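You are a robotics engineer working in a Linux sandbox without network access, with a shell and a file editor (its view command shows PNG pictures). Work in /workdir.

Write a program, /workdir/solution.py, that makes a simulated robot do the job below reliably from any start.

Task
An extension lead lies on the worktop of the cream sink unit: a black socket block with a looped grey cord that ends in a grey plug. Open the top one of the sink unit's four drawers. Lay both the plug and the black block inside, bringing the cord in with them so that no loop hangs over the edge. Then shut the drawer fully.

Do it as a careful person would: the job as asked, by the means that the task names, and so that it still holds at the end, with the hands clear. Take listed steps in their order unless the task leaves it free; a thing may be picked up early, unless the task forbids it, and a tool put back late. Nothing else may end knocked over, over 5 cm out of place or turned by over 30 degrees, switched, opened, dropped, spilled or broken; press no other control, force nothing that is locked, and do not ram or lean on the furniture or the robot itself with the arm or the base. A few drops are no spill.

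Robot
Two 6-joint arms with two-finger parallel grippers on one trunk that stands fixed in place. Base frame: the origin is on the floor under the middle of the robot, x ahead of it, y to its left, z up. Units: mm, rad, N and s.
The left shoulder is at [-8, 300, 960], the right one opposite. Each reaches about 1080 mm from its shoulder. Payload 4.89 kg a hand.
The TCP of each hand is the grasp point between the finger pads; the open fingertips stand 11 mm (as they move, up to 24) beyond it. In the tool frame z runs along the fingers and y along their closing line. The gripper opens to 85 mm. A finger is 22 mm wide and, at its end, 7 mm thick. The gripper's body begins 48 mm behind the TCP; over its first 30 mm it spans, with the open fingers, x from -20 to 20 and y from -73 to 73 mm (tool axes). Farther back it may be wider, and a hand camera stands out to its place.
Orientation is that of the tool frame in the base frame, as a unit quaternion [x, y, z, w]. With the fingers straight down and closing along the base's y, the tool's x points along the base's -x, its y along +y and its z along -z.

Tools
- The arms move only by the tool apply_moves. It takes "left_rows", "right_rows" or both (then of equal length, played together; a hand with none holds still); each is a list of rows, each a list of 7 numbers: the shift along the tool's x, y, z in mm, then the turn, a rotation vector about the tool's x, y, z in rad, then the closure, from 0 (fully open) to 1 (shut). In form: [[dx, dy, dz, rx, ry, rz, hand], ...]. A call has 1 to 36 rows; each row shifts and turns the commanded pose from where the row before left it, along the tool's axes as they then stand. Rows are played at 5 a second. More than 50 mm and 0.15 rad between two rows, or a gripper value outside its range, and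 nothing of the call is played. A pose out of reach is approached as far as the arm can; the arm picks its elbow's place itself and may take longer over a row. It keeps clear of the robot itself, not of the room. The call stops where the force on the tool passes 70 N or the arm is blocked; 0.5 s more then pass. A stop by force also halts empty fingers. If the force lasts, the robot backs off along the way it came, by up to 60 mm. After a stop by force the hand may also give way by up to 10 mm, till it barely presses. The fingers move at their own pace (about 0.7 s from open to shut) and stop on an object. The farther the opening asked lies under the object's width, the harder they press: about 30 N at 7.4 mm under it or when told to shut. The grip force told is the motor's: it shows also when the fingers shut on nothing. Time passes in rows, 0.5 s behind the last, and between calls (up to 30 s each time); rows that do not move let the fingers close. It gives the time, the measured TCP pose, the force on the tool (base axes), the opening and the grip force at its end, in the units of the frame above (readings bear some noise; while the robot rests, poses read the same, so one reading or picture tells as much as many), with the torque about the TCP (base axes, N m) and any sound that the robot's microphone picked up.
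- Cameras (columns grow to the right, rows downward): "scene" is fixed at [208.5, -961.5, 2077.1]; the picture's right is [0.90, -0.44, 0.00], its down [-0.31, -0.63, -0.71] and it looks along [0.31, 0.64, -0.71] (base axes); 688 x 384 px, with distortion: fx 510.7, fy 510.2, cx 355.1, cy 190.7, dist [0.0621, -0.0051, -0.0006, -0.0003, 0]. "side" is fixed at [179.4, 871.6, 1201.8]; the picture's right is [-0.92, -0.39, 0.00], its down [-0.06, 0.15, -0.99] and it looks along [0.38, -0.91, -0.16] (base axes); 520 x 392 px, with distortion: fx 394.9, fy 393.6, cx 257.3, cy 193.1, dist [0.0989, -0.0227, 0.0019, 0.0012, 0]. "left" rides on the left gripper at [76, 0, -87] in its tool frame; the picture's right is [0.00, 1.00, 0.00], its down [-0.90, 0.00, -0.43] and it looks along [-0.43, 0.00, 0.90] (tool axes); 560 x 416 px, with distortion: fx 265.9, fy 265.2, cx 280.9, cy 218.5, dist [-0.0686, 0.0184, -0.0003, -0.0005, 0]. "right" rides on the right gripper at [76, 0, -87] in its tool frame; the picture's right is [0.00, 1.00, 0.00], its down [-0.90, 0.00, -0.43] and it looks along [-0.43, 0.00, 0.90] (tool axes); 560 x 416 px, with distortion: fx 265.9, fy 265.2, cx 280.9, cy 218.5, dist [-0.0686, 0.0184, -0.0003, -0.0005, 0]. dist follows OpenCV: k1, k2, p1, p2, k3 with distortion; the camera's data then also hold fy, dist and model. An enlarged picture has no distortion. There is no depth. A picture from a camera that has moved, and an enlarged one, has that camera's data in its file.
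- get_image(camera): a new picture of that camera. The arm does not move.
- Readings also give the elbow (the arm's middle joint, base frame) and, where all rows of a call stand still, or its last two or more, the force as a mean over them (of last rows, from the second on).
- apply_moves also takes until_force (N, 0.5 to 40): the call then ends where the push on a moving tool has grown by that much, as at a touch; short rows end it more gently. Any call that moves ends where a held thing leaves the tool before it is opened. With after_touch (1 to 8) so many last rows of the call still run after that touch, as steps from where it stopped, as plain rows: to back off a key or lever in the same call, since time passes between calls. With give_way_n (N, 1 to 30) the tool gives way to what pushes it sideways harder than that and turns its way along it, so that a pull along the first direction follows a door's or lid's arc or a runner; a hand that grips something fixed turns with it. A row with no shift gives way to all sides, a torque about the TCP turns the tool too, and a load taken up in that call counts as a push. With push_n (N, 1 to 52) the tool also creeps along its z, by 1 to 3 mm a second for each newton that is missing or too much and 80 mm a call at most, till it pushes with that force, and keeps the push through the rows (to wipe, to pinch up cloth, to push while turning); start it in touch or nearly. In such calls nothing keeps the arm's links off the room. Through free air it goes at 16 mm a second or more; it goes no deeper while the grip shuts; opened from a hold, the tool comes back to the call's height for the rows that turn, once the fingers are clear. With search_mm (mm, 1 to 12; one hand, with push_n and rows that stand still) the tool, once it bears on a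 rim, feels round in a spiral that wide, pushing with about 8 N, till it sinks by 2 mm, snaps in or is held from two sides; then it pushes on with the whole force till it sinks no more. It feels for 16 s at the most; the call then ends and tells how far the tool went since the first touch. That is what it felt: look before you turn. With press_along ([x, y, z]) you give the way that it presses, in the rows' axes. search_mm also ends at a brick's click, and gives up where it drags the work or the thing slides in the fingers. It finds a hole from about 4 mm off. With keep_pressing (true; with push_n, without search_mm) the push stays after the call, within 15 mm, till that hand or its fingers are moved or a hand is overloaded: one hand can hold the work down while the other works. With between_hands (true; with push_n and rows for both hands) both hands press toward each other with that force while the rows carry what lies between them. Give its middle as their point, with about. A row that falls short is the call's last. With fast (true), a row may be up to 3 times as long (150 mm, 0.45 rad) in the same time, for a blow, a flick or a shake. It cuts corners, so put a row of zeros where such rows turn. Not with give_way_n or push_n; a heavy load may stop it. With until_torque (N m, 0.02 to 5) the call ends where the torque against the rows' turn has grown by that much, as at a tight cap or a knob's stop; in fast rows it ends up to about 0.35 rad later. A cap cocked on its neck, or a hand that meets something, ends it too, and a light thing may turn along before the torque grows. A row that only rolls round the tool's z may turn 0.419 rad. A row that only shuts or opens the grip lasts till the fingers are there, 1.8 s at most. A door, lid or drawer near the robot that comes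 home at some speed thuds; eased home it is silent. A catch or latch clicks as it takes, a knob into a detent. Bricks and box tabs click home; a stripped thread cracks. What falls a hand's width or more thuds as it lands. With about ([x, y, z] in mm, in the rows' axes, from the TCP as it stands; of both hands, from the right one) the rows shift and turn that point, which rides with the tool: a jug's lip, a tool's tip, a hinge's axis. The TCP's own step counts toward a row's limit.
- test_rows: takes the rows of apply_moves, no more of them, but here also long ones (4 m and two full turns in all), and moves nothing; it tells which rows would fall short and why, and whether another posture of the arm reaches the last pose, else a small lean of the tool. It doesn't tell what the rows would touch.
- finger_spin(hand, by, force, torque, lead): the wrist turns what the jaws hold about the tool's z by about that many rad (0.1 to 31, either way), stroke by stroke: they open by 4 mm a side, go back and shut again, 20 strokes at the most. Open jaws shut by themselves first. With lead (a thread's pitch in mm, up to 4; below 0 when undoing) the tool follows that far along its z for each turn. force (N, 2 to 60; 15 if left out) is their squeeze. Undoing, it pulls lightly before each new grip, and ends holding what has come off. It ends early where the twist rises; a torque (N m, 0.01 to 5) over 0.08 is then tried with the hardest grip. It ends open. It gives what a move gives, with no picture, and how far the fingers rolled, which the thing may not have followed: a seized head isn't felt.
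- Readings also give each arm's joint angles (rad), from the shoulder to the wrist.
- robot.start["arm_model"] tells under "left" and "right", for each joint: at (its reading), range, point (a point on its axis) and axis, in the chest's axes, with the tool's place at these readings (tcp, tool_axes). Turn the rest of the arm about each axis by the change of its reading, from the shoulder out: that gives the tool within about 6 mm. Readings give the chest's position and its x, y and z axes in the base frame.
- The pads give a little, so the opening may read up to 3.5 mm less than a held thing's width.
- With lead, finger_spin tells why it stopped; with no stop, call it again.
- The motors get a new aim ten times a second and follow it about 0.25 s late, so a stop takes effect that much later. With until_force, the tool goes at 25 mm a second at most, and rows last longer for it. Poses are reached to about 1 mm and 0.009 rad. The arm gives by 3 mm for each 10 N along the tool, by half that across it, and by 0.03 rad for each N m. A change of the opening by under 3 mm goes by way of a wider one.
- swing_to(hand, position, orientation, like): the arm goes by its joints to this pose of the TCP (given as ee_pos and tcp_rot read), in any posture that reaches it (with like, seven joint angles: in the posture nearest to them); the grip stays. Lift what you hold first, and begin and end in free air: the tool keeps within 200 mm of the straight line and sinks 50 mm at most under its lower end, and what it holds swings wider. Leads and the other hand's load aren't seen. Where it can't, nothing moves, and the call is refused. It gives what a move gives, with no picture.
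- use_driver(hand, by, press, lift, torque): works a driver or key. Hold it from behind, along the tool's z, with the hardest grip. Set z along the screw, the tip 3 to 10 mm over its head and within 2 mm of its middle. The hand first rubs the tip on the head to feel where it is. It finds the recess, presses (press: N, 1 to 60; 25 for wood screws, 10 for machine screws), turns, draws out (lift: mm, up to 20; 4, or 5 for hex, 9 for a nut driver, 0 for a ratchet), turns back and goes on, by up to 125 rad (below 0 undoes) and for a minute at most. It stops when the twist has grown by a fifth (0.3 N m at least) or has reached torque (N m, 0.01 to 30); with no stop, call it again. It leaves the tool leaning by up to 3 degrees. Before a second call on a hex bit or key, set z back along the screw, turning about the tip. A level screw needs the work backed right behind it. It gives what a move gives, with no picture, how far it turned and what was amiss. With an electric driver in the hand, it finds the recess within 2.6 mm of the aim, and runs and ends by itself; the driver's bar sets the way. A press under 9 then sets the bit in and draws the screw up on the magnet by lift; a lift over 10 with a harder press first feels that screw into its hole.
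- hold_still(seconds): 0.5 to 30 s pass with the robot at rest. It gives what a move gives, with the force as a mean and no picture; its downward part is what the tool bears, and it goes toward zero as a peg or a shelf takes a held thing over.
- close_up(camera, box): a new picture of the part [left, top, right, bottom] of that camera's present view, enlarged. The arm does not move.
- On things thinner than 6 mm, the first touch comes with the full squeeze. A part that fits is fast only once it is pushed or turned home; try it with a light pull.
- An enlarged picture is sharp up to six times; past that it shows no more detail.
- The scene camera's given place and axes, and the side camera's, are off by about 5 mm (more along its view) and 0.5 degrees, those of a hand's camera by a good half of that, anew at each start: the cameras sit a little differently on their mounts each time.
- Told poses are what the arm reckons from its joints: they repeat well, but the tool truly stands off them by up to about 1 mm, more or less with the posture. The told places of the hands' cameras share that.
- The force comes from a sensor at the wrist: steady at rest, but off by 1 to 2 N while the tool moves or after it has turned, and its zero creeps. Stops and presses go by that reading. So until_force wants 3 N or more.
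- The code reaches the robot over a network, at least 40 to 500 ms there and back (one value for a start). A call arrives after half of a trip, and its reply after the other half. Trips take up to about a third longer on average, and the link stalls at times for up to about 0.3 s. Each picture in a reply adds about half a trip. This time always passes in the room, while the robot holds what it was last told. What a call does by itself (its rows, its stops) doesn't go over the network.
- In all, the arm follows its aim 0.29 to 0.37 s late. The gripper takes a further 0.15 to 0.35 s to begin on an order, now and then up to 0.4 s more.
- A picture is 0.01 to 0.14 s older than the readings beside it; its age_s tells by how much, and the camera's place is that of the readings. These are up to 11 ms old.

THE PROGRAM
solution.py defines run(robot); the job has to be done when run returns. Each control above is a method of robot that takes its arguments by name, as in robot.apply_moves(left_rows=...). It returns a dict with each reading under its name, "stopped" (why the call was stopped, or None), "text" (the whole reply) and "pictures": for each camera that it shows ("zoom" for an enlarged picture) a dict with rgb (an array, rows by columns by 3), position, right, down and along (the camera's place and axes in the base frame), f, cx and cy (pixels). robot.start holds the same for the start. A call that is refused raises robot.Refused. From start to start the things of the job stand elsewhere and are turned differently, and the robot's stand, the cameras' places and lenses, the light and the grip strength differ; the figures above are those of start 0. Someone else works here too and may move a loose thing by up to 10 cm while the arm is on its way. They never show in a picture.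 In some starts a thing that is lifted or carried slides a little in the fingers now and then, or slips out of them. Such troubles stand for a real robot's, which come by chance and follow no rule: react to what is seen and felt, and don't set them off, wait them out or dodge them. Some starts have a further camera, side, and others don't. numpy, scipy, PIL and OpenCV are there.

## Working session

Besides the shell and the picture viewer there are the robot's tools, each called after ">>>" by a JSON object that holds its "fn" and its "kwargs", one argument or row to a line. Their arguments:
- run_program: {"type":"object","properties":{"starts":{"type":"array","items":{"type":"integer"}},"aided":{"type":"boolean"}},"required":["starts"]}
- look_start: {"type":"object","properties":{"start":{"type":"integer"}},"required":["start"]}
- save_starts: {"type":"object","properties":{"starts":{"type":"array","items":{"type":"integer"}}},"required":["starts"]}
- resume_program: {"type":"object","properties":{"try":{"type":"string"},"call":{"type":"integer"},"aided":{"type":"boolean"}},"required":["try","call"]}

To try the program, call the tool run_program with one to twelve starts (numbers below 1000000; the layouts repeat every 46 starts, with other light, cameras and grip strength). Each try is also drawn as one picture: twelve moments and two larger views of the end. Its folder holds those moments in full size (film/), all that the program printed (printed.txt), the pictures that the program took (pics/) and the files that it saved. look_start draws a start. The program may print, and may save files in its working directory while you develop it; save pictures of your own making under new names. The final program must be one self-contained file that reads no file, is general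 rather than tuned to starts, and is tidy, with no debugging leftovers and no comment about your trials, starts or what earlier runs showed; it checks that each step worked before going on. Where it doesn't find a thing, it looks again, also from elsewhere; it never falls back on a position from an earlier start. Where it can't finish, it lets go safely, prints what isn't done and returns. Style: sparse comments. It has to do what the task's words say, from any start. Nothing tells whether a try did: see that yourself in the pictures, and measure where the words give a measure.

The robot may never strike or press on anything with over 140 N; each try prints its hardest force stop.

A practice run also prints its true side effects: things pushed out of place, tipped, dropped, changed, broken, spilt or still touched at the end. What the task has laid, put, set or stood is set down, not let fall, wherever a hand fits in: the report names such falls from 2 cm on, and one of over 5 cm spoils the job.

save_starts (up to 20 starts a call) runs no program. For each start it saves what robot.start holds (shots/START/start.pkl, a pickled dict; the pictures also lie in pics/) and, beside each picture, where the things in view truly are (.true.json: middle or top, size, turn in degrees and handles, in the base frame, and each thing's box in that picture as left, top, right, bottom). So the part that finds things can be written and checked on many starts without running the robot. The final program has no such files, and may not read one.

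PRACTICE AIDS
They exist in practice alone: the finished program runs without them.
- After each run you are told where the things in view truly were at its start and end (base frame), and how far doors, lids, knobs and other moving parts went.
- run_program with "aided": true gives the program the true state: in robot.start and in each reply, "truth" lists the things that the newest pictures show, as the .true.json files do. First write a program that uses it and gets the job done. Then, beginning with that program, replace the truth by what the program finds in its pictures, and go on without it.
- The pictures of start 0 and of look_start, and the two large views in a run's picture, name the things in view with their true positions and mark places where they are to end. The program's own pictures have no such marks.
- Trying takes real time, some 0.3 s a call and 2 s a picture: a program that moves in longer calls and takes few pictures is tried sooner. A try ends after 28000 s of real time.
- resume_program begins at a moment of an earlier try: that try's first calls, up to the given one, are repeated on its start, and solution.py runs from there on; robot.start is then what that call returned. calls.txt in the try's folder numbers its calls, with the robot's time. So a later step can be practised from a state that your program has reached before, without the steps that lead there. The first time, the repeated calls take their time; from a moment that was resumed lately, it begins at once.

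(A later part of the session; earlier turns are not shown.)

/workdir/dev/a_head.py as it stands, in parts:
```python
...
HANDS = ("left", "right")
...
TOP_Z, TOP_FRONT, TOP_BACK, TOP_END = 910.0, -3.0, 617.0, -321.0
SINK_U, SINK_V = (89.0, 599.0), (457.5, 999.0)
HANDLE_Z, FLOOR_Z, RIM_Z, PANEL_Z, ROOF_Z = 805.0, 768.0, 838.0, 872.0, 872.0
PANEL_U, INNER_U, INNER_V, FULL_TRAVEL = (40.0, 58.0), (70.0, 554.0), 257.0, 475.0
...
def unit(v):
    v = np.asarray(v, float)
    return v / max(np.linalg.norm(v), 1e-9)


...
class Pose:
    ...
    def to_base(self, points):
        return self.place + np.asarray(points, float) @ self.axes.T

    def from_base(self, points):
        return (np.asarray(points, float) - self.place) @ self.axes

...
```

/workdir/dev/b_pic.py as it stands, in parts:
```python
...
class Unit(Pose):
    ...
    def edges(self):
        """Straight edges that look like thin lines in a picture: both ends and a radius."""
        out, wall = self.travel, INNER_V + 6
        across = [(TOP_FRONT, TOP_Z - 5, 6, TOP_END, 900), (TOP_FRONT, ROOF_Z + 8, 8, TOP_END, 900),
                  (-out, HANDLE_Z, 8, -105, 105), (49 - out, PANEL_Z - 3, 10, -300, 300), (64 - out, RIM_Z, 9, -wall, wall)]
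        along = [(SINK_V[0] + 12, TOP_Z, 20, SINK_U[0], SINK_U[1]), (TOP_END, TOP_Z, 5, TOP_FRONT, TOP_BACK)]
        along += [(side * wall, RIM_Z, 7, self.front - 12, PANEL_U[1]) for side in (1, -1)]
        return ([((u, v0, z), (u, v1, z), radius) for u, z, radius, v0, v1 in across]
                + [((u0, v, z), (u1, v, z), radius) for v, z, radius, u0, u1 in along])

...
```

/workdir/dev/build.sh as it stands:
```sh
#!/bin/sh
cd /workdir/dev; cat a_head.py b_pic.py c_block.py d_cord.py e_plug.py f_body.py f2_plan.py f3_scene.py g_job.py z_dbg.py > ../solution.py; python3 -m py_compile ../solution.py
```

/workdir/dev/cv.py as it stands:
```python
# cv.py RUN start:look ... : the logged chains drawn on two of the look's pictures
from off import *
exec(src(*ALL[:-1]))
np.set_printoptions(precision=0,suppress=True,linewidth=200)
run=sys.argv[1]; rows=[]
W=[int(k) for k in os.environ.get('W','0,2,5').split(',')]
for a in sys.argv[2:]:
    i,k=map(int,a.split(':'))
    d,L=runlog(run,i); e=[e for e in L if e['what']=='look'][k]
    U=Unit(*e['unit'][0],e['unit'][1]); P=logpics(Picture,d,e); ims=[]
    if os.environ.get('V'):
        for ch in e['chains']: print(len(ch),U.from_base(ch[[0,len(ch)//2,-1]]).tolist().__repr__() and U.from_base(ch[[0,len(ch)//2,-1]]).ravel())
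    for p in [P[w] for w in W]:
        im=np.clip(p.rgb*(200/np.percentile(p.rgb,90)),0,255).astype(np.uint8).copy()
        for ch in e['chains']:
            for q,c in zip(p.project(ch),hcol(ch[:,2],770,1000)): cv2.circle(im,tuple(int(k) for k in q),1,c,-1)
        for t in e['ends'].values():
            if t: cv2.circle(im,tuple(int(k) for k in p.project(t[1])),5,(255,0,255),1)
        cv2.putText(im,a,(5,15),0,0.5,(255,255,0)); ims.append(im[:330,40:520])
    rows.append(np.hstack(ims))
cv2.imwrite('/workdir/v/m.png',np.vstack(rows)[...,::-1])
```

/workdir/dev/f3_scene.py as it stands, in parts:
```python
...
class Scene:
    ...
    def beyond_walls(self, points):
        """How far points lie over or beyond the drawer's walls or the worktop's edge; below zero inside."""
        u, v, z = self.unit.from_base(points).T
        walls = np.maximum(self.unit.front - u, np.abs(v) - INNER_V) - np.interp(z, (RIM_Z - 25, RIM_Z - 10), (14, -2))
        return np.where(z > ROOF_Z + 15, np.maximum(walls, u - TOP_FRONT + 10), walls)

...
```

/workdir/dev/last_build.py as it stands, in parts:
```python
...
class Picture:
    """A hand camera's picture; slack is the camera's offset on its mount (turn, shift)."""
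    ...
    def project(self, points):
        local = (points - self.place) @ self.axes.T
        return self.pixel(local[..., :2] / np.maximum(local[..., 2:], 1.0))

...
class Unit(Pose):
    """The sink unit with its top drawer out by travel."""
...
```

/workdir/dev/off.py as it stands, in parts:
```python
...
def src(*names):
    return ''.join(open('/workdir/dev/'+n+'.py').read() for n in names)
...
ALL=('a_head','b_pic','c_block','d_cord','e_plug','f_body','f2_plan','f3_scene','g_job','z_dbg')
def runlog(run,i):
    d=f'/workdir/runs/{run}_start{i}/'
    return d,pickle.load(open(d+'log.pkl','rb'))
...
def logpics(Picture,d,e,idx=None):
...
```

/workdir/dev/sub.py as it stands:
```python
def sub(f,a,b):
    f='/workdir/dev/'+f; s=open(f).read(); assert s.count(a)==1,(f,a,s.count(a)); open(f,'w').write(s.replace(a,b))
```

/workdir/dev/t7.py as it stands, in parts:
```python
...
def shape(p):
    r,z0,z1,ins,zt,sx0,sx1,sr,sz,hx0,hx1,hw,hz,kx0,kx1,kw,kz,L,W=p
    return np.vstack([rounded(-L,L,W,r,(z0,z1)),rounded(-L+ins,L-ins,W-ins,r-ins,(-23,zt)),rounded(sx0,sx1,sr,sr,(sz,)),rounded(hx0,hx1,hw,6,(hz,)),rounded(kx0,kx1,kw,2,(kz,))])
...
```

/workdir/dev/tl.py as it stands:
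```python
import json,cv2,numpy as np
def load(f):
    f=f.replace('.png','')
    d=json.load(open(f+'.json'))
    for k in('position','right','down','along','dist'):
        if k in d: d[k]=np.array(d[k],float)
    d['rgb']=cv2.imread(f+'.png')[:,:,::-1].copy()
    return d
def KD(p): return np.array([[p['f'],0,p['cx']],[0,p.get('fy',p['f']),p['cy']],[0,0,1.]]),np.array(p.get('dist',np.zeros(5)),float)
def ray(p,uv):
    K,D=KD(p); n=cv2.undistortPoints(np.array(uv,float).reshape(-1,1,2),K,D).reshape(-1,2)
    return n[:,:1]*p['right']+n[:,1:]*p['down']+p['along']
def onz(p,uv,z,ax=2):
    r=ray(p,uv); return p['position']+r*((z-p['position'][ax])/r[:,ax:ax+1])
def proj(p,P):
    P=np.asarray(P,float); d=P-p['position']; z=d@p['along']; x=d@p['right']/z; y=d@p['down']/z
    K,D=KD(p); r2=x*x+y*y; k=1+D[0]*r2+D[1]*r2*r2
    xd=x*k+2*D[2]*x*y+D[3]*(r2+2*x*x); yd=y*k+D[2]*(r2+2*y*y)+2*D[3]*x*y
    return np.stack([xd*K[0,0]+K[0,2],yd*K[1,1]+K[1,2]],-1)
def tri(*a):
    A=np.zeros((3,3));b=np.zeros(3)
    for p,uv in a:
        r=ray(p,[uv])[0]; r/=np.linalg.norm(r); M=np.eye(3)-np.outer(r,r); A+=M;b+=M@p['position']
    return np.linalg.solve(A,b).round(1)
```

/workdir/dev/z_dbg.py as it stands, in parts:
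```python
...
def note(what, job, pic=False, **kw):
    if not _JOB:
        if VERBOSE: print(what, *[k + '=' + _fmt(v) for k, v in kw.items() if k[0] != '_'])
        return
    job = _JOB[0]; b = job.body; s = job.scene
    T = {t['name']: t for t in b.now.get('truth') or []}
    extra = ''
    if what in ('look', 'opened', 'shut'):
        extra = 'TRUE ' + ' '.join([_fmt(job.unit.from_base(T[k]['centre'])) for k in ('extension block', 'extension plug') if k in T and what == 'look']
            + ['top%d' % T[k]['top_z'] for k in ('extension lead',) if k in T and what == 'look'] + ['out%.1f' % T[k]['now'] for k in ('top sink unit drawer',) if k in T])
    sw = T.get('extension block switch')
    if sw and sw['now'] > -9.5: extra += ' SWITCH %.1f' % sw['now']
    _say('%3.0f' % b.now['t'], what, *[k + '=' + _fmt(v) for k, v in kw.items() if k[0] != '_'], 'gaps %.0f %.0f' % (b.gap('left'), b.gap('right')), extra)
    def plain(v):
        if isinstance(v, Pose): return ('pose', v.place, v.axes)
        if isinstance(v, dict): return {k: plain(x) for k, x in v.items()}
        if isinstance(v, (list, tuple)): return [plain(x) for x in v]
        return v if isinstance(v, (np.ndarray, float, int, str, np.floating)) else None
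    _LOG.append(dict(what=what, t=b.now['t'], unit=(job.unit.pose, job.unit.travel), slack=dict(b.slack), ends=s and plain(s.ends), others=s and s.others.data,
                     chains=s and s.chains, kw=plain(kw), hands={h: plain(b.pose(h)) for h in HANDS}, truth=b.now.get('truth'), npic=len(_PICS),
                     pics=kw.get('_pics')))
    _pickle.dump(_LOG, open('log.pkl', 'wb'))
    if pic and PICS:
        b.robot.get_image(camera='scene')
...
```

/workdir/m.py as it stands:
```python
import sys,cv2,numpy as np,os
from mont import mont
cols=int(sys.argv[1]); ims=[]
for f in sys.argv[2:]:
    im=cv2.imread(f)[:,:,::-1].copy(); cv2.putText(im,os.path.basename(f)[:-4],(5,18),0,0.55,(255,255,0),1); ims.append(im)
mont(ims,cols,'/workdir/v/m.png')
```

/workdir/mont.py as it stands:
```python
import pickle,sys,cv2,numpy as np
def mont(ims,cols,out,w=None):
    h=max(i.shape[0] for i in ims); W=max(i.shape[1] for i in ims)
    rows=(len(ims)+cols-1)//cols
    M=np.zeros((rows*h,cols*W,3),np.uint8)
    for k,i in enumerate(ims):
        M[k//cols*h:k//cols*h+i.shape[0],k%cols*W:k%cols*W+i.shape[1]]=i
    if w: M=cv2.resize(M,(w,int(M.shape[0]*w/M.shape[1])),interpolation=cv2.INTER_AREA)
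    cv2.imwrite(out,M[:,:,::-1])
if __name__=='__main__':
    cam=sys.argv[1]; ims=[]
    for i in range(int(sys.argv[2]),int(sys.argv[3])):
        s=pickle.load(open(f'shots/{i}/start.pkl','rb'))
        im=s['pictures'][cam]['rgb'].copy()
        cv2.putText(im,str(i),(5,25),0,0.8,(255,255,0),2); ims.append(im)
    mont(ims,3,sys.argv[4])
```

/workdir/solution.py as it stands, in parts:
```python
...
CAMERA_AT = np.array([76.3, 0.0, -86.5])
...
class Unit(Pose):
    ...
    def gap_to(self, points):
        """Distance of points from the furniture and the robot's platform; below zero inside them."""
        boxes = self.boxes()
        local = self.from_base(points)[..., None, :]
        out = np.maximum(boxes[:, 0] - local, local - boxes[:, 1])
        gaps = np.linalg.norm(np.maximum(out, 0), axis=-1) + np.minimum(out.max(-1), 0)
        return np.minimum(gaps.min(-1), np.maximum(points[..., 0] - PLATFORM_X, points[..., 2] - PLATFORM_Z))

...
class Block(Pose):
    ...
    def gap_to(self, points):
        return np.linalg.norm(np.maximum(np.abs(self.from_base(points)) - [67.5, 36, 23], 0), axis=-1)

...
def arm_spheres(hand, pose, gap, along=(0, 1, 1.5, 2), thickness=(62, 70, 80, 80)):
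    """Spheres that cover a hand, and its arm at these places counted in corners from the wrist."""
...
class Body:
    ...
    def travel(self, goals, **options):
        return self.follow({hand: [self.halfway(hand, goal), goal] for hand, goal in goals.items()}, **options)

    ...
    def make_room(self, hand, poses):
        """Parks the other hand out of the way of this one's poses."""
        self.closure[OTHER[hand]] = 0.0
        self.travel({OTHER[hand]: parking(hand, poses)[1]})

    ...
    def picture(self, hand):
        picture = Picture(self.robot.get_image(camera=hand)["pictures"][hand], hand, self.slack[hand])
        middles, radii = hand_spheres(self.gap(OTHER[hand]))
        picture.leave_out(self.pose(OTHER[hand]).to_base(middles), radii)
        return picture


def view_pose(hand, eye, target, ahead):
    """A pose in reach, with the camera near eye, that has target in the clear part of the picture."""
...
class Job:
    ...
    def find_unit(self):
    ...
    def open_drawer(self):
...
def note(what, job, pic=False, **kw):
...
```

```bash
cd /workdir/dev; python3 - <<'E'
from off import *
exec(src(*ALL[:-1]))
np.set_printoptions(precision=2,suppress=True,linewidth=200)
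d,L=runlog('016',4)
for e in L:
    if e['what'] in('take','moved') and e['t']>430:
        U=Unit(*e['unit'][0],e['unit'][1])
        for h in HANDS:
            p=e['hands'][h]
            if p[1][2]<900: print(e['what'],h,U.from_base(p[1]),(U.axes.T@p[2]).T.ravel())
print([i for i,e in enumerate([e for e in L if e['what']=='look'])], [round(e['t']) for e in L if e['what']=='look'])
E
python3 cv.py 016 4:9 4:12; ls ../runs/016_start4/pics/*scene.png | tail -5
```

```text
take left [-103.51  261.54  867.1 ] [-1.   -0.05 -0.01 -0.05  1.    0.    0.01  0.   -1.  ]
moved left [-103.79  261.12  867.1 ] [-1.   -0.02 -0.01 -0.02  1.    0.02  0.01  0.02 -1.  ]
take left [-101.24  261.54  867.8 ] [-1.   -0.    0.01 -0.    1.    0.01 -0.01  0.01 -1.  ]
moved left [-101.31  261.18  867.9 ] [-1.   -0.    0.01 -0.    1.    0.02 -0.01  0.02 -1.  ]
take left [-95.66 261.6  864.5 ] [-0.99  0.1  -0.01  0.1   0.99  0.01  0.01  0.   -1.  ]
moved left [-96.65 261.46 864.3 ] [-1.    0.07 -0.    0.07  1.    0.02  0.    0.02 -1.  ]
take right [-119.14  254.69  870.4 ] [ 0.84  0.55  0.    0.55 -0.84 -0.   -0.    0.   -1.  ]
moved right [-103.42  180.65  804.3 ] [ 0.83  0.55 -0.    0.55 -0.83  0.   -0.   -0.   -1.  ]
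[0, 1, 2, 3, 4, 5, 6, 7, 8, 9, 10, 11, 12, 13] [46, 92, 126, 167, 204, 244, 285, 325, 366, 423, 456, 490, 526, 571]
../runs/016_start4/pics/223_scene.png
../runs/016_start4/pics/251_scene.png
../runs/016_start4/pics/271_scene.png
../runs/016_start4/pics/291_scene.png
../runs/016_start4/pics/312_scene.png
```

```bash
cd /workdir/dev; python3 - <<'E'
import cv2,numpy as np
a=cv2.imread('../v/m.png'); b=[cv2.imread('../runs/016_start4/pics/%d_scene.png'%k) for k in (251,312)]
b=np.hstack(b); b=cv2.copyMakeBorder(b,0,0,0,a.shape[1]-b.shape[1],0)
cv2.imwrite('../v/m.png',np.vstack([a,b]))
E
```

```text
(no output)
```

View /workdir/v/m.png

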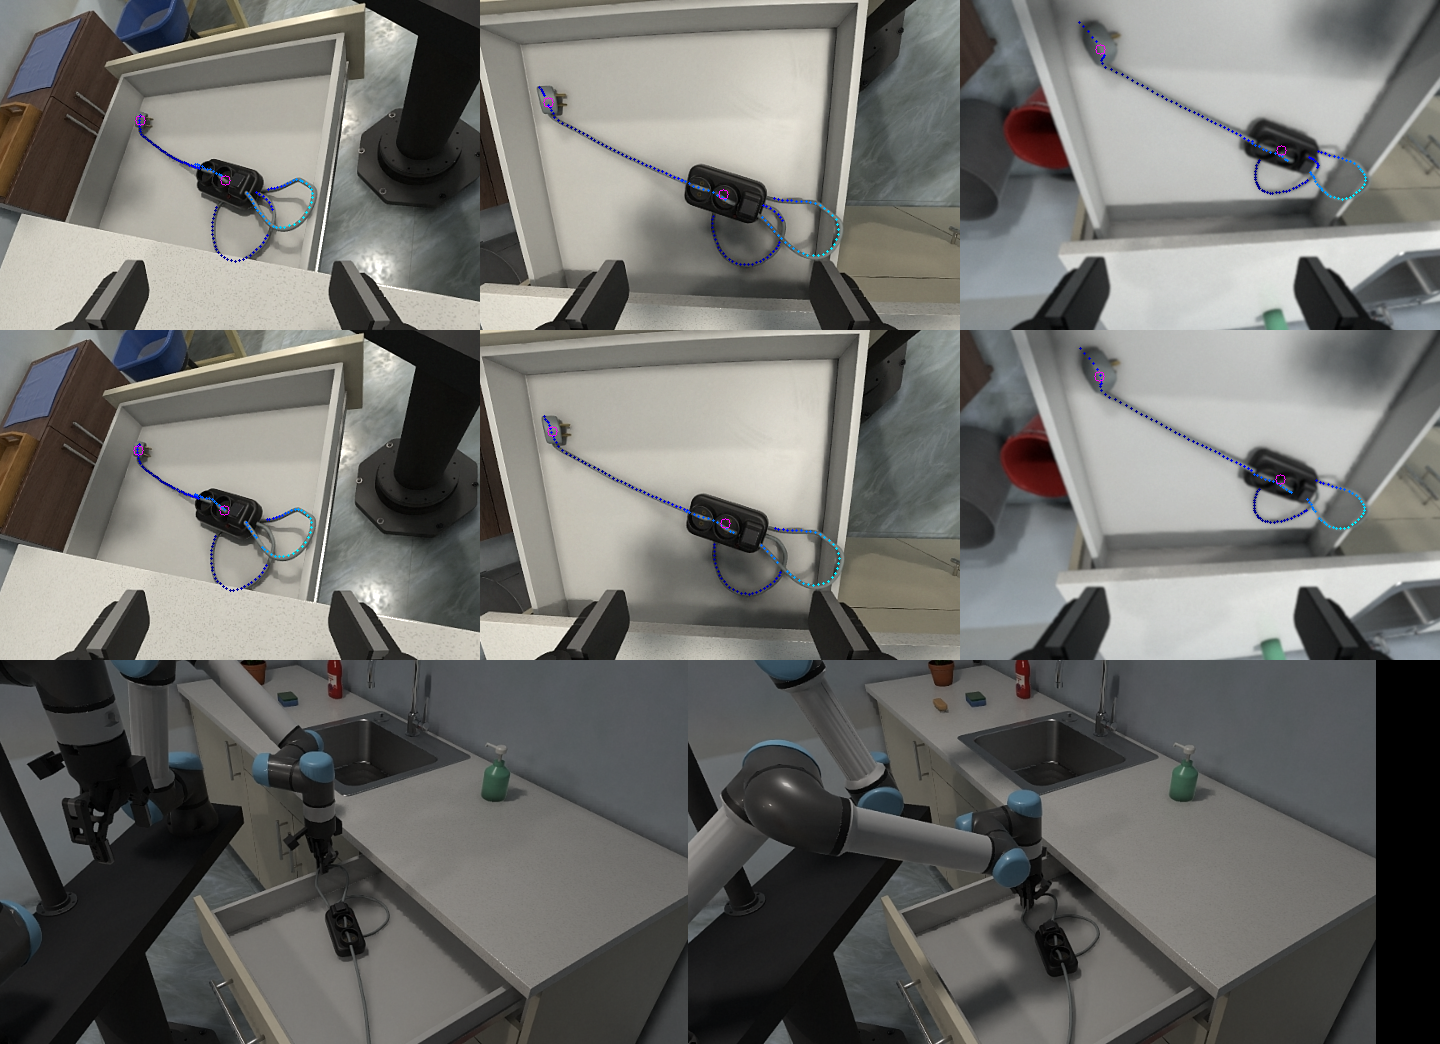

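```bash
cd /workdir/dev; python3 - <<'E'
from off import *
exec(src(*ALL[:-1]))
np.set_printoptions(precision=1,suppress=True,linewidth=200)
d,L=runlog('016',4); e=[e for e in L if e['what']=='look'][9]
U=Unit(*e['unit'][0],e['unit'][1]); P=logpics(Picture,d,e)
print([t for t in e['truth'] if 'top sink' in t['name']])
ims=[]
for p in P:
    im=np.clip(p.rgb*(200/np.percentile(p.rgb,90)),0,255).astype(np.uint8)
    c=p.project(U.to_base((-150,263,845)))
    K=6; x0,y0=int(c[0])-40,int(c[1])-35
    M=np.array([[K,0,-x0*K],[0,K,-y0*K]],float); im=cv2.warpAffine(im,M,(480,420),flags=cv2.INTER_CUBIC)
    for z,col in ((838,(255,0,0)),(850,(0,255,0))):
        for v in (257,269):
            for q in p.project(U.to_base(np.linspace((-250,v,z),(-50,v,z),14))):
                cv2.circle(im,(int((q[0]-x0)*K),int((q[1]-y0)*K)),2,col,-1)
    cv2.putText(im,str(U.from_base(p.place).round()),(5,15),0,0.5,(255,255,0)); ims.append(im)
cv2.imwrite('../v/m.png',np.vstack([np.hstack(ims[:3]),np.hstack(ims[3:])])[...,::-1])
E
```

```text
[{'name': 'top sink unit drawer', 'centre': [637.0, -54.0, 787.0], 'handles': [[464.0, -227.0, 805.0]], 'moves': 'slides', 'axis': [-0.71, -0.71, 0.0], 'now': 462.0, 'shut_open': [0.0, 475.0]}, {'name': 'top sink unit drawer inside', 'top': [684.0, -7.0, 768.0], 'size': [513.0, 486.0], 'yaw': -45.0}]
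```

View /workdir/v/m.png

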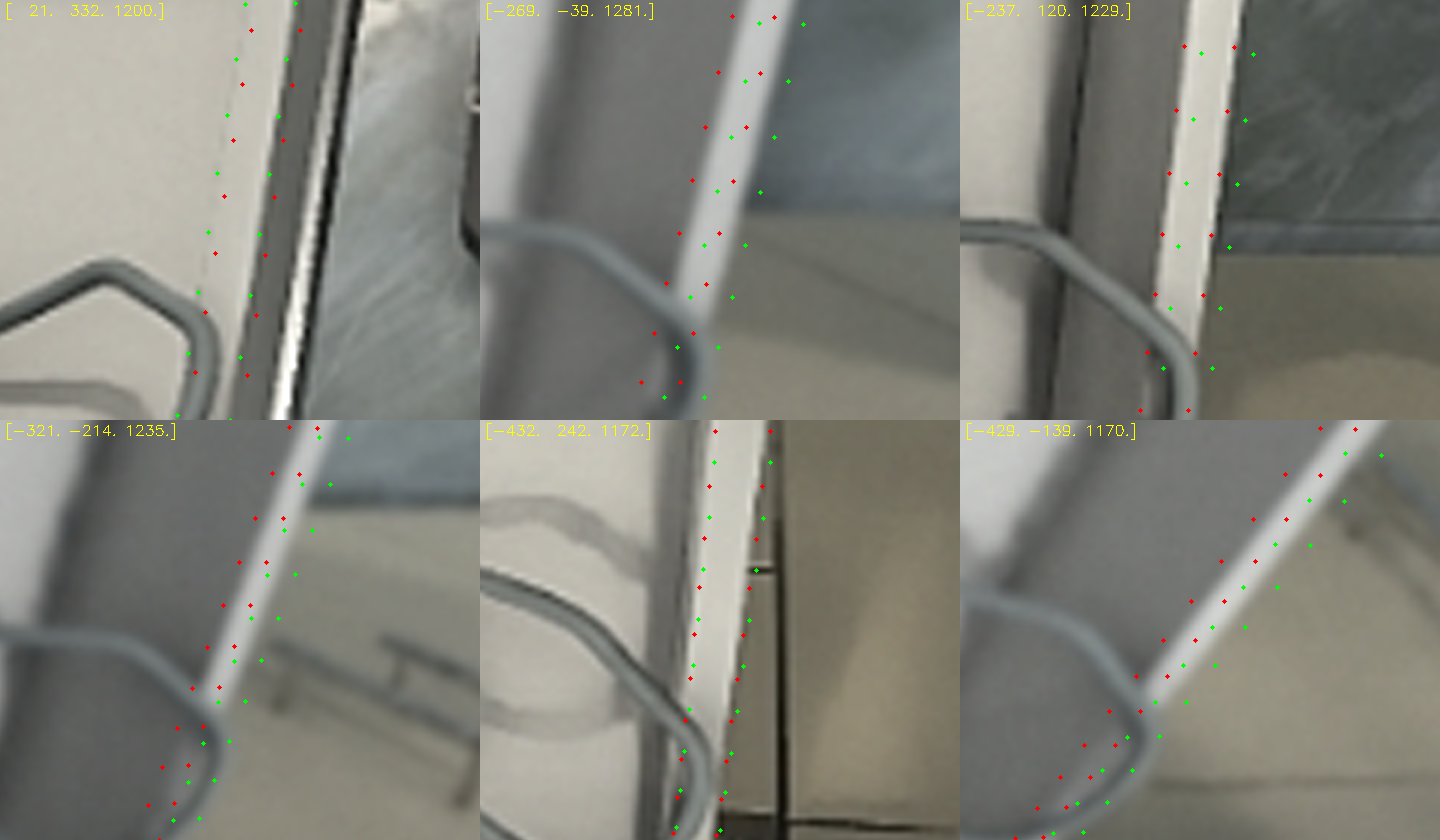

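```bash
cd /workdir/dev; cat t38.py; python3 - <<'E'
from sub import sub
sub('a_head.py','805.0, 768.0, 838.0, 872.0, 872.0','805.0, 768.0, 846.0, 872.0, 872.0')
E
./build.sh; cat >> ../solution.py <<'E'

def _peek(self):
    self.find_unit(); self.open_drawer()
    for eye in ((-300, 0, 1020), (-330, 60, 960)):
        p = view_pose("left", self.unit.to_base(eye), self.unit.to_base((58, 0, 800)), self.unit.u)
        print(self.unit.from_base(p.to_base(CAMERA_AT)), self.scene and 0, self.unit.gap_to(arm_spheres("left", p, 85)[0]).min())
        self.body.make_room("left", [p]); self.body.travel({"left": p}); self.body.picture("left"); note("peek", self)
Job.run = _peek
E
python3 - <<'E'
import sys; sys.path.insert(0,'/workdir/dev')
from off import *
exec(src(*ALL[:-1]))
np.set_printoptions(precision=0,suppress=True,linewidth=200)
for i in (4,33,28):
    d,L=runlog('016',i); e=L[1]; U=Unit(*e['unit'][0],e['unit'][1])
    for h in HANDS:
      for eye in ((-300, 0, 1020), (-330, 60, 960)):
        p = view_pose(h, U.to_base(eye), U.to_base((58, 0, 800)), U.u); s=arm_spheres(h,p,85)
        print(i,U.pose,h,U.from_base(p.to_base(CAMERA_AT)),s and (U.gap_to(s[0])-s[1]).min())
E
```

```text
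from off import *
exec(src(*ALL[:-1]))
np.set_printoptions(precision=0,suppress=True,linewidth=200)
cal=pickle.load(open('cal.pkl','rb'))
J=Job.__new__(Job); seen=set()
for i in range(46):
    U=J.unit=Unit(*cal[i][0]); key=tuple((U.pose/[25,25,5]).round())
    if key in seen: continue
    seen.add(key); t=time.time(); W=J.choose_handle_grip(); h,tw=J.handle_grip
    print(i,U.pose,W,h,np.degrees(Rotation.from_matrix(tw).as_euler("ZYX")),np.array([J.handle_ease(h,J.handle_pose(k,tw),k) for k in (0,50,100,200,W)]),'%.1f'%(time.time()-t))
4 [791. 101.  45.] left [-300.    0. 1020.] 158.22334392576022
4 [791. 101.  45.] left [-330.   60.  960.] 89.45016209609574
4 [791. 101.  45.] right [-300.    0. 1020.] 158.22334392576022
4 [791. 101.  45.] right [-330.   60.  960.] 89.45016209609574
33 [ 779. -139.   -0.] left [-300.    0. 1020.] 158.39983944326468
33 [ 779. -139.   -0.] left [-330.   60.  960.] 80.96741826312655
33 [ 779. -139.   -0.] right [-300.    0. 1020.] 158.39983944326468
33 [ 779. -139.   -0.] right [-330.   60.  960.] 85.22741411556143
28 [581.  61.   0.] left [-300.    0. 1020.] 132.48606746872406
28 [581.  61.   0.] left [-312.   79. 1004.] 116.18599199536345
28 [581.  61.   0.] right [-300.    0. 1020.] 132.48606746872406
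28 [581.  61.   0.] right [-330.   60.  960.] 72.61997609248665
```

>>> {"fn": "run_program", "kwargs": {
  "starts": [33],
  "aided": true
}}

```text
start 33: the program ran to its end; ended at 40 s after 18 calls; force stops 0; side effects: none; picture: runs/017_start33/film.png
truly, at the start (base frame, mm): top sink unit drawer middle [1024.0, -139.0, 787.0], slid to 0.0 (shut 0.0, open 475.0); extension plug middle [855.0, -260.0, 927.0], turned 72.0 degrees; extension block middle [876.0, 126.0, 950.0], turned -104.0 degrees
truly, at the end (base frame, mm): top sink unit drawer middle [563.0, -139.0, 787.0], slid to 461.4 (shut 0.0, open 475.0); extension plug middle [855.0, -260.0, 927.0], turned 72.0 degrees; top sink unit drawer inside top [630.0, -139.0, 768.0], turned -90.0 degrees; extension block middle [876.0, 126.0, 950.0], turned -104.0 degrees; extension block switch middle [868.0, 89.0, 987.0], turned to -10.0 degrees (shut -10.0, open 10.0); extension lead middle [927.0, 33.0, 932.0]
truly, parts that move: top sink unit drawer slides from 0 (shut) to 475 (open) mm: 0 at the start, 0 to 461.4 on the way, 461.4 at the end; extension block switch turns from -10 (shut) to 10 (open) degrees: -10 at the start, -10 to -10 on the way, -10 at the end; second sink unit drawer slides from 0 (shut) to 475 (open) mm: 0 at the start, 0 to 0 on the way, 0 at the end; third sink unit drawer slides from 0 (shut) to 475 (open) mm: 0 at the start, 0 to 0 on the way, 0 at the end
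[-300.   -0. 1020.] None 178.1942466813618
[-330.   60.  960.] None 109.41840892093207
```

```bash
cd /workdir/dev; python3 - <<'E'
from off import *
exec(src(*ALL[:-1]))
d,L=runlog('017',33); e=L[-1]
U=Unit(*e['unit'][0],e['unit'][1]); P=logpics(Picture,d,e,[2,3]); ims=[]
for p in P:
    im=np.clip(p.rgb*(230/np.percentile(p.rgb,90)),0,255).astype(np.uint8)
    c=p.project(U.to_base((58,-160,850)))
    K=4; x0,y0=int(c[0])-100,int(c[1])-60
    M=np.array([[K,0,-x0*K],[0,K,-y0*K]],float); im=cv2.warpAffine(im,M,(800,480),flags=cv2.INTER_CUBIC)
    for u,z,col in ((-3,872,(255,0,0)),(-3,910,(255,0,0)),(58,854,(0,255,0)),(58,872,(0,255,255))):
        for q in p.project(U.to_base(np.linspace((u,-300,z),(u,0,z),14))):
            cv2.circle(im,(int((q[0]-x0)*K),int((q[1]-y0)*K)),2,col,-1)
    ims.append(im)
cv2.imwrite('../v/m.png',np.hstack(ims)[...,::-1])
E
```

```text
(no output)
```

View /workdir/v/m.png

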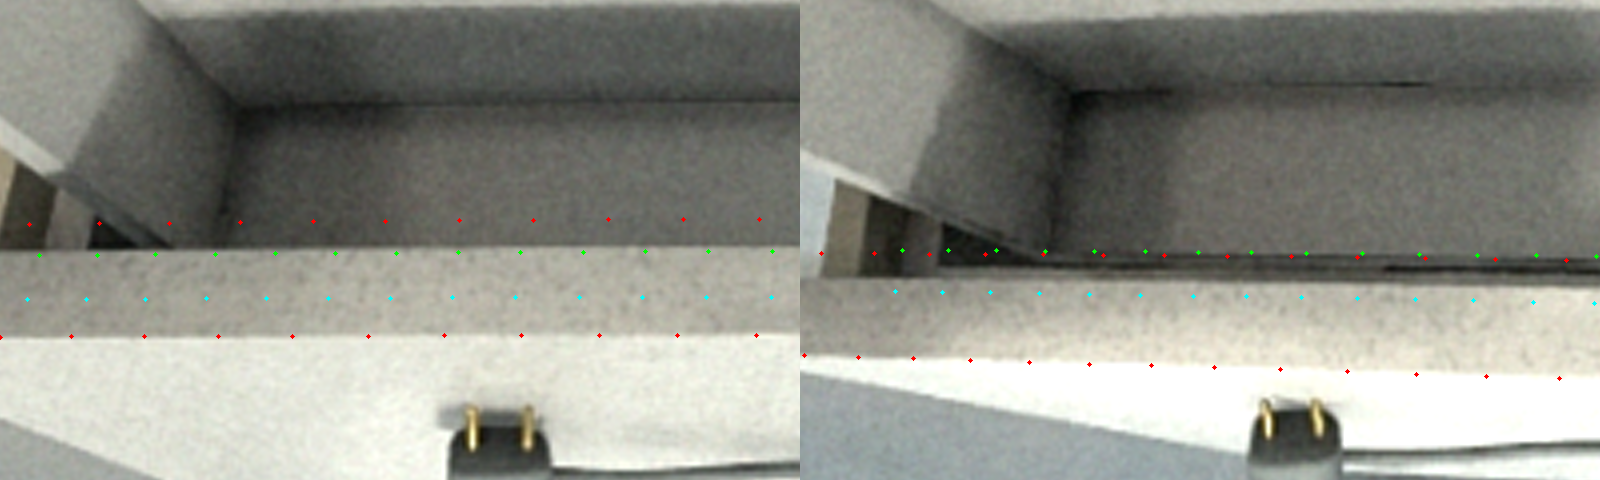

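```bash
cd /workdir/dev; python3 - <<'E'
from off import *
exec(src(*ALL[:-1]))
d,L=runlog('016',28); e=[e for e in L if e['what']=='look'][1]
U=Unit(*e['unit'][0],360.4); P=logpics(Picture,d,e); ims=[]
for p in P:
    im=np.clip(p.rgb*(200/np.percentile(p.rgb,90)),0,255).astype(np.uint8)
    c=p.project(U.to_base((50-U.travel,80,872)))
    K=6; x0,y0=int(c[0])-40,int(c[1])-35
    M=np.array([[K,0,-x0*K],[0,K,-y0*K]],float); im=cv2.warpAffine(im,M,(480,420),flags=cv2.INTER_CUBIC)
    for z,col in ((872,(255,0,0)),(878,(0,255,0))):
        for u in (40,58):
            for q in p.project(U.to_base(np.linspace((u-U.travel,0,z),(u-U.travel,160,z),14))):
                cv2.circle(im,(int((q[0]-x0)*K),int((q[1]-y0)*K)),2,col,-1)
    cv2.putText(im,str(U.from_base(p.place).round()),(5,15),0,0.5,(255,255,0)); ims.append(im)
cv2.imwrite('../v/m.png',np.vstack([np.hstack(ims[:3]),np.hstack(ims[3:])])[...,::-1])
E
```

```text
(no output)
```

View /workdir/v/m.png

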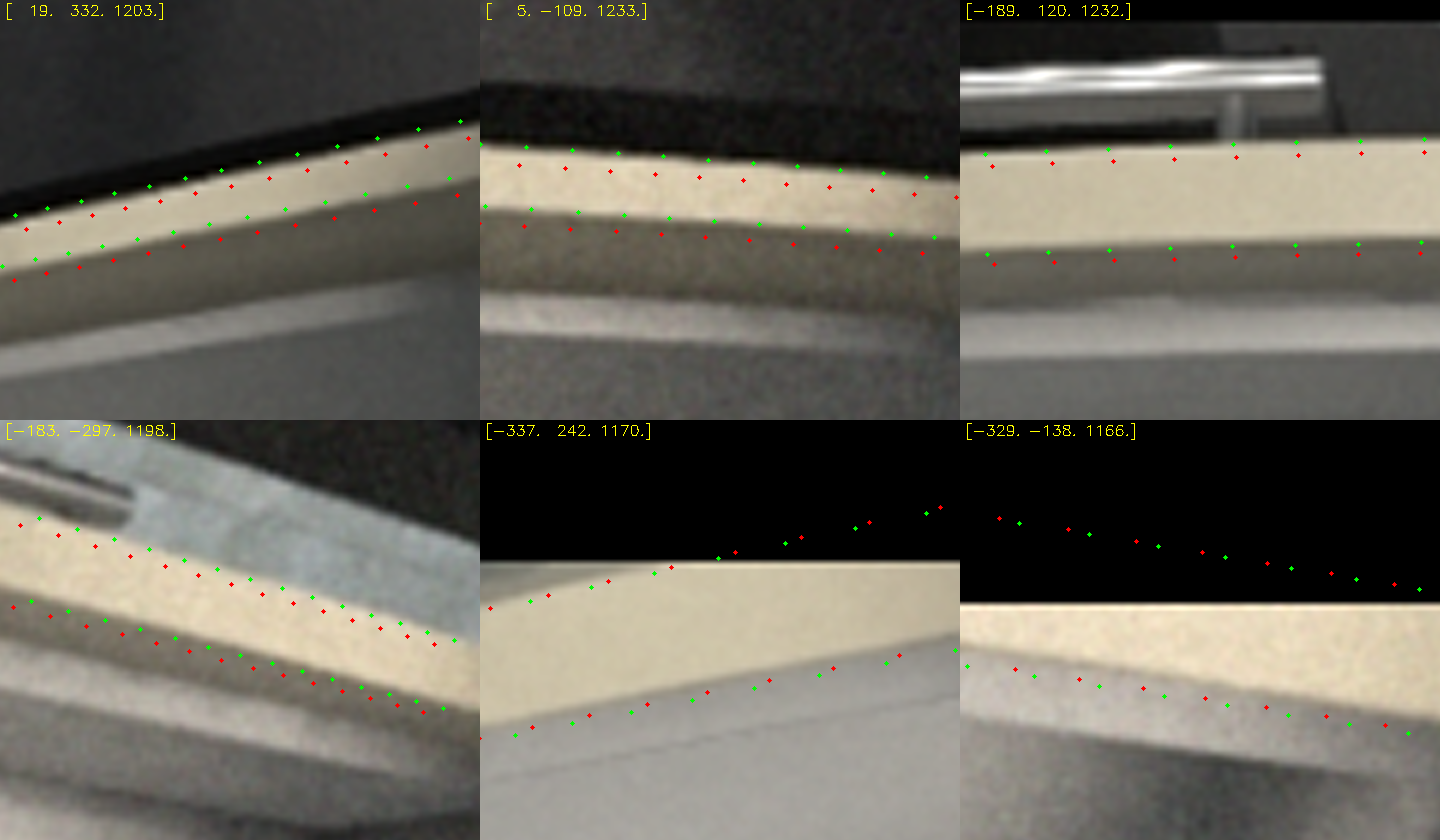

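```bash
cd /workdir/dev; python3 - <<'E'
from sub import sub
sub('a_head.py','805.0, 768.0, 846.0, 872.0, 872.0','805.0, 768.0, 846.0, 877.0, 880.0')
sub('b_pic.py','(TOP_FRONT, ROOF_Z + 8, 8, TOP_END, 900)','(TOP_FRONT, ROOF_Z, 8, TOP_END, 900)')
sub('b_pic.py','(49 - out, PANEL_Z - 3, 10, -300, 300)','(49 - out, PANEL_Z, 10, -300, 300)')
sub('f3_scene.py','z > ROOF_Z + 15','z > ROOF_Z + 7')
E
cd ..; ls shots/36 shots/36/pics; python3 m.py 3 shots/{36,37,38,39,40,41,42,43,44,45}/pics/000_scene.png
```

```text
shots/36:
pics
start.pkl

shots/36/pics:
000_left.json
000_left.png
000_left.true.json
000_right.json
000_right.png
000_right.true.json
000_scene.json
000_scene.png
000_scene.true.json
000_side.json
000_side.png
000_side.true.json
```

View /workdir/v/m.png

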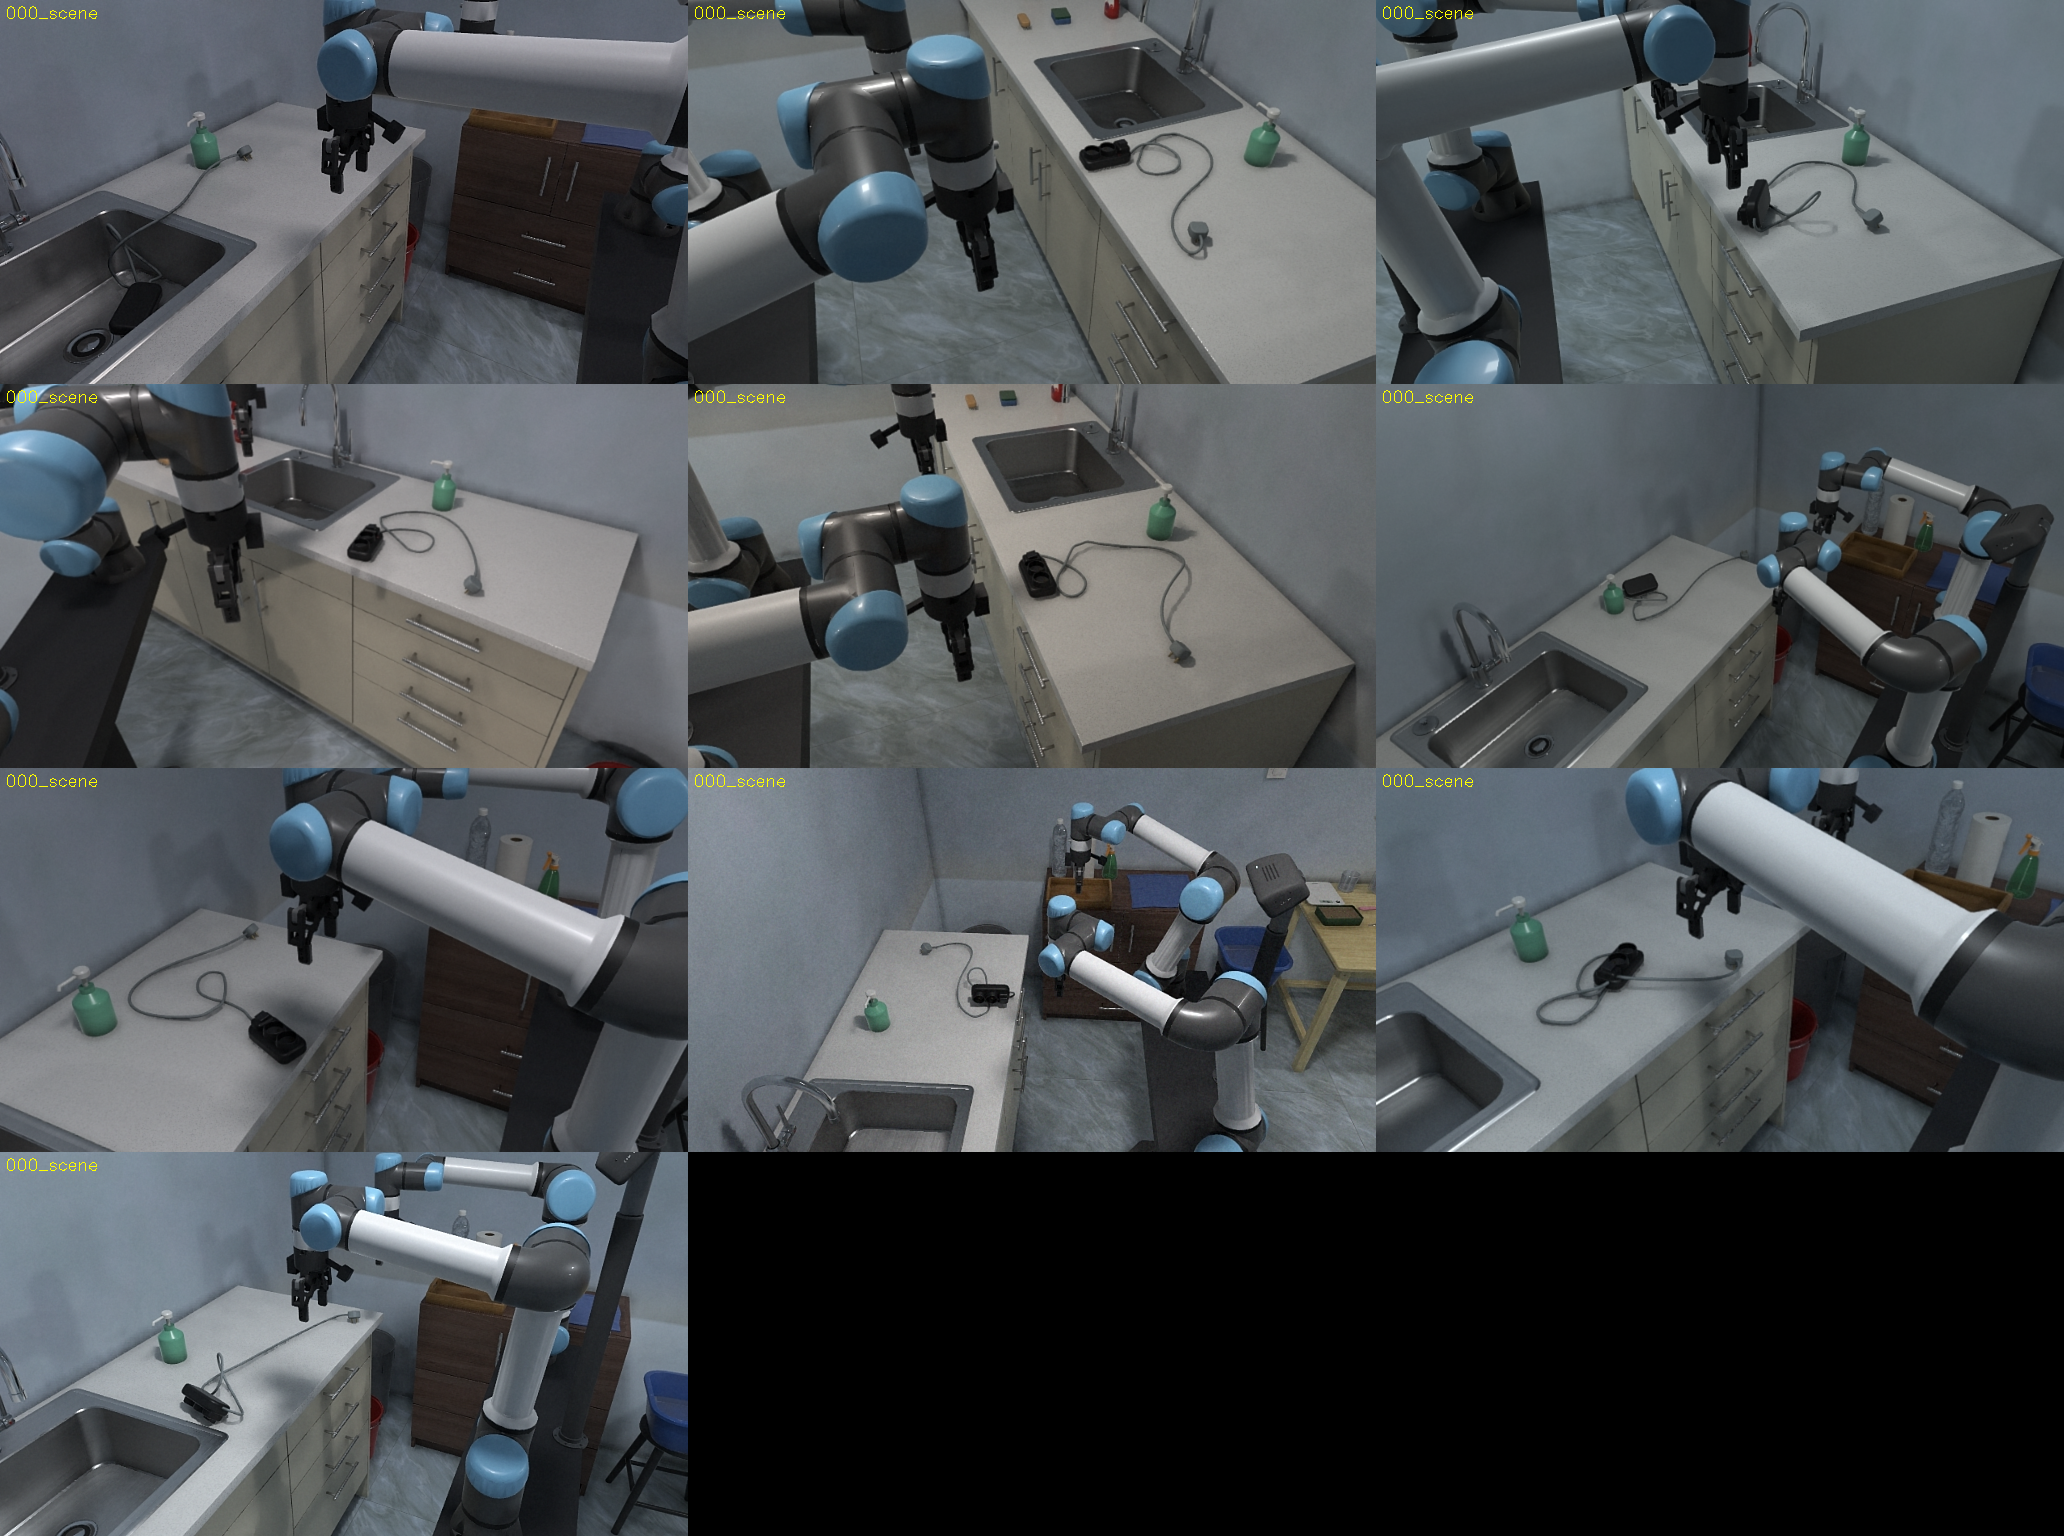

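```bash
cd /workdir/dev; python3 - <<'E'
from off import *
exec(src(*ALL[:-1]))
np.set_printoptions(precision=0,suppress=True,linewidth=200)
cal=pickle.load(open('cal.pkl','rb'))
for i in range(36,46):
    U=Unit(*cal[i][0]); T={}
    for f in glob.glob(f'../shots/{i}/pics/*.true.json'):
        j=json.load(open(f)); j=j if isinstance(j,list) else j.get('things',j)
        for t in j: T[t['name']]=t
    print(i,U.pose,[(k[10:15],U.from_base(T[k]['centre'])) for k in ('extension block','extension plug') if k in T])
    if i==36: print([(k,U.from_base(t.get('centre',t.get('top'))),t.get('size')) for k,t in T.items()])
E
ls ../runs | grep start36; ls ../runs/*start36/pics | head -40 | tr '\n' ' '
```

```text
36 [ 728. -189.    0.] [('block', array([309., 632., 769.])), ('plug', array([391., 142., 926.]))]
[('top sink unit drawer', array([246.,   0., 787.]), None), ('extension plug', array([391., 142., 926.]), [36.0, 40.0, 41.0]), ('extension block', array([309., 632., 769.]), [135.0, 72.0, 46.0])]
37 [ 880. -140.    0.] [('block', array([ 76., 374., 933.])), ('plug', array([138.,  35., 930.]))]
38 [579. -89.   0.] [('block', array([ 69.,  51., 948.])), ('plug', array([308., -87., 930.]))]
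39 [932. -42.  45.] [('block', array([ 91., 291., 933.])), ('plug', array([ 71., -28., 928.]))]
40 [680. -38.   0.] [('block', array([ 66., 144., 933.])), ('plug', array([ 269., -192.,  926.]))]
41 [680. -39.   0.] [('block', array([445.,  98., 942.])), ('plug', array([ 229., -338.,  932.]))]
42 [581.  60.  -0.] [('block', array([ 68., 124., 933.])), ('plug', array([ 365., -235.,  926.]))]
43 [ 630. -288.    0.] [('block', array([ 93., 100., 953.])), ('plug', array([ 399., -173.,  931.]))]
44 [629.  11.   0.] [('block', array([226., 158., 941.])), ('plug', array([ 37., -25., 930.]))]
45 [579.  11.   0.] [('block', array([203., 413., 942.])), ('plug', array([  64., -210.,  931.]))]
010_start36
000_left.json 000_left.png 000_right.json 000_right.png 000_scene.json 000_scene.png 000_side.json 000_side.png 002_left.json 002_left.png 003_right.json 003_right.png 006_left.json 006_left.png 007_zoom.json 007_zoom.png 008_right.json 008_right.png 009_zoom.json 009_zoom.png 011_left.json 011_left.png 012_zoom.json 012_zoom.png 014_right.json 014_right.png 015_zoom.json 015_zoom.png 
```

```bash
cd /workdir/dev; python3 - <<'E'
from off import *
exec(src(*ALL[:-1]))
cal=pickle.load(open('cal.pkl','rb')); ims=[]
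for i in (41,43,38,39,45,36):
    U=Unit(*cal[i][0]); p=Picture(tl.load(f'../shots/{i}/pics/000_scene.png'),'left')
    im=np.clip(p.rgb*(200/np.percentile(p.rgb,90)),0,255).astype(np.uint8).copy()
    def line(a,b,col):
        for q in p.project(U.to_base(np.linspace(a,b,25))): cv2.circle(im,(int(q[0]),int(q[1])),1,col,-1)
    line((560,728,910),(560,728,1250),(255,0,0)); line((560,728,1250),(360,728,1250),(255,0,0)); line((360,728,1100),(360,728,1250),(255,0,0))
    for z,col in ((910,(0,255,0)),(740,(255,255,0))):
        c=[(124,492,z),(514,492,z),(514,964,z),(124,964,z)]
        for a,b in zip(c,c[1:]+c[:1]): line(a,b,col)
    ims.append(cv2.resize(im,(688,384)))
cv2.imwrite('../v/m.png',np.vstack([np.hstack(ims[:3]),np.hstack(ims[3:])])[...,::-1])
E
```

```text
(no output)
```

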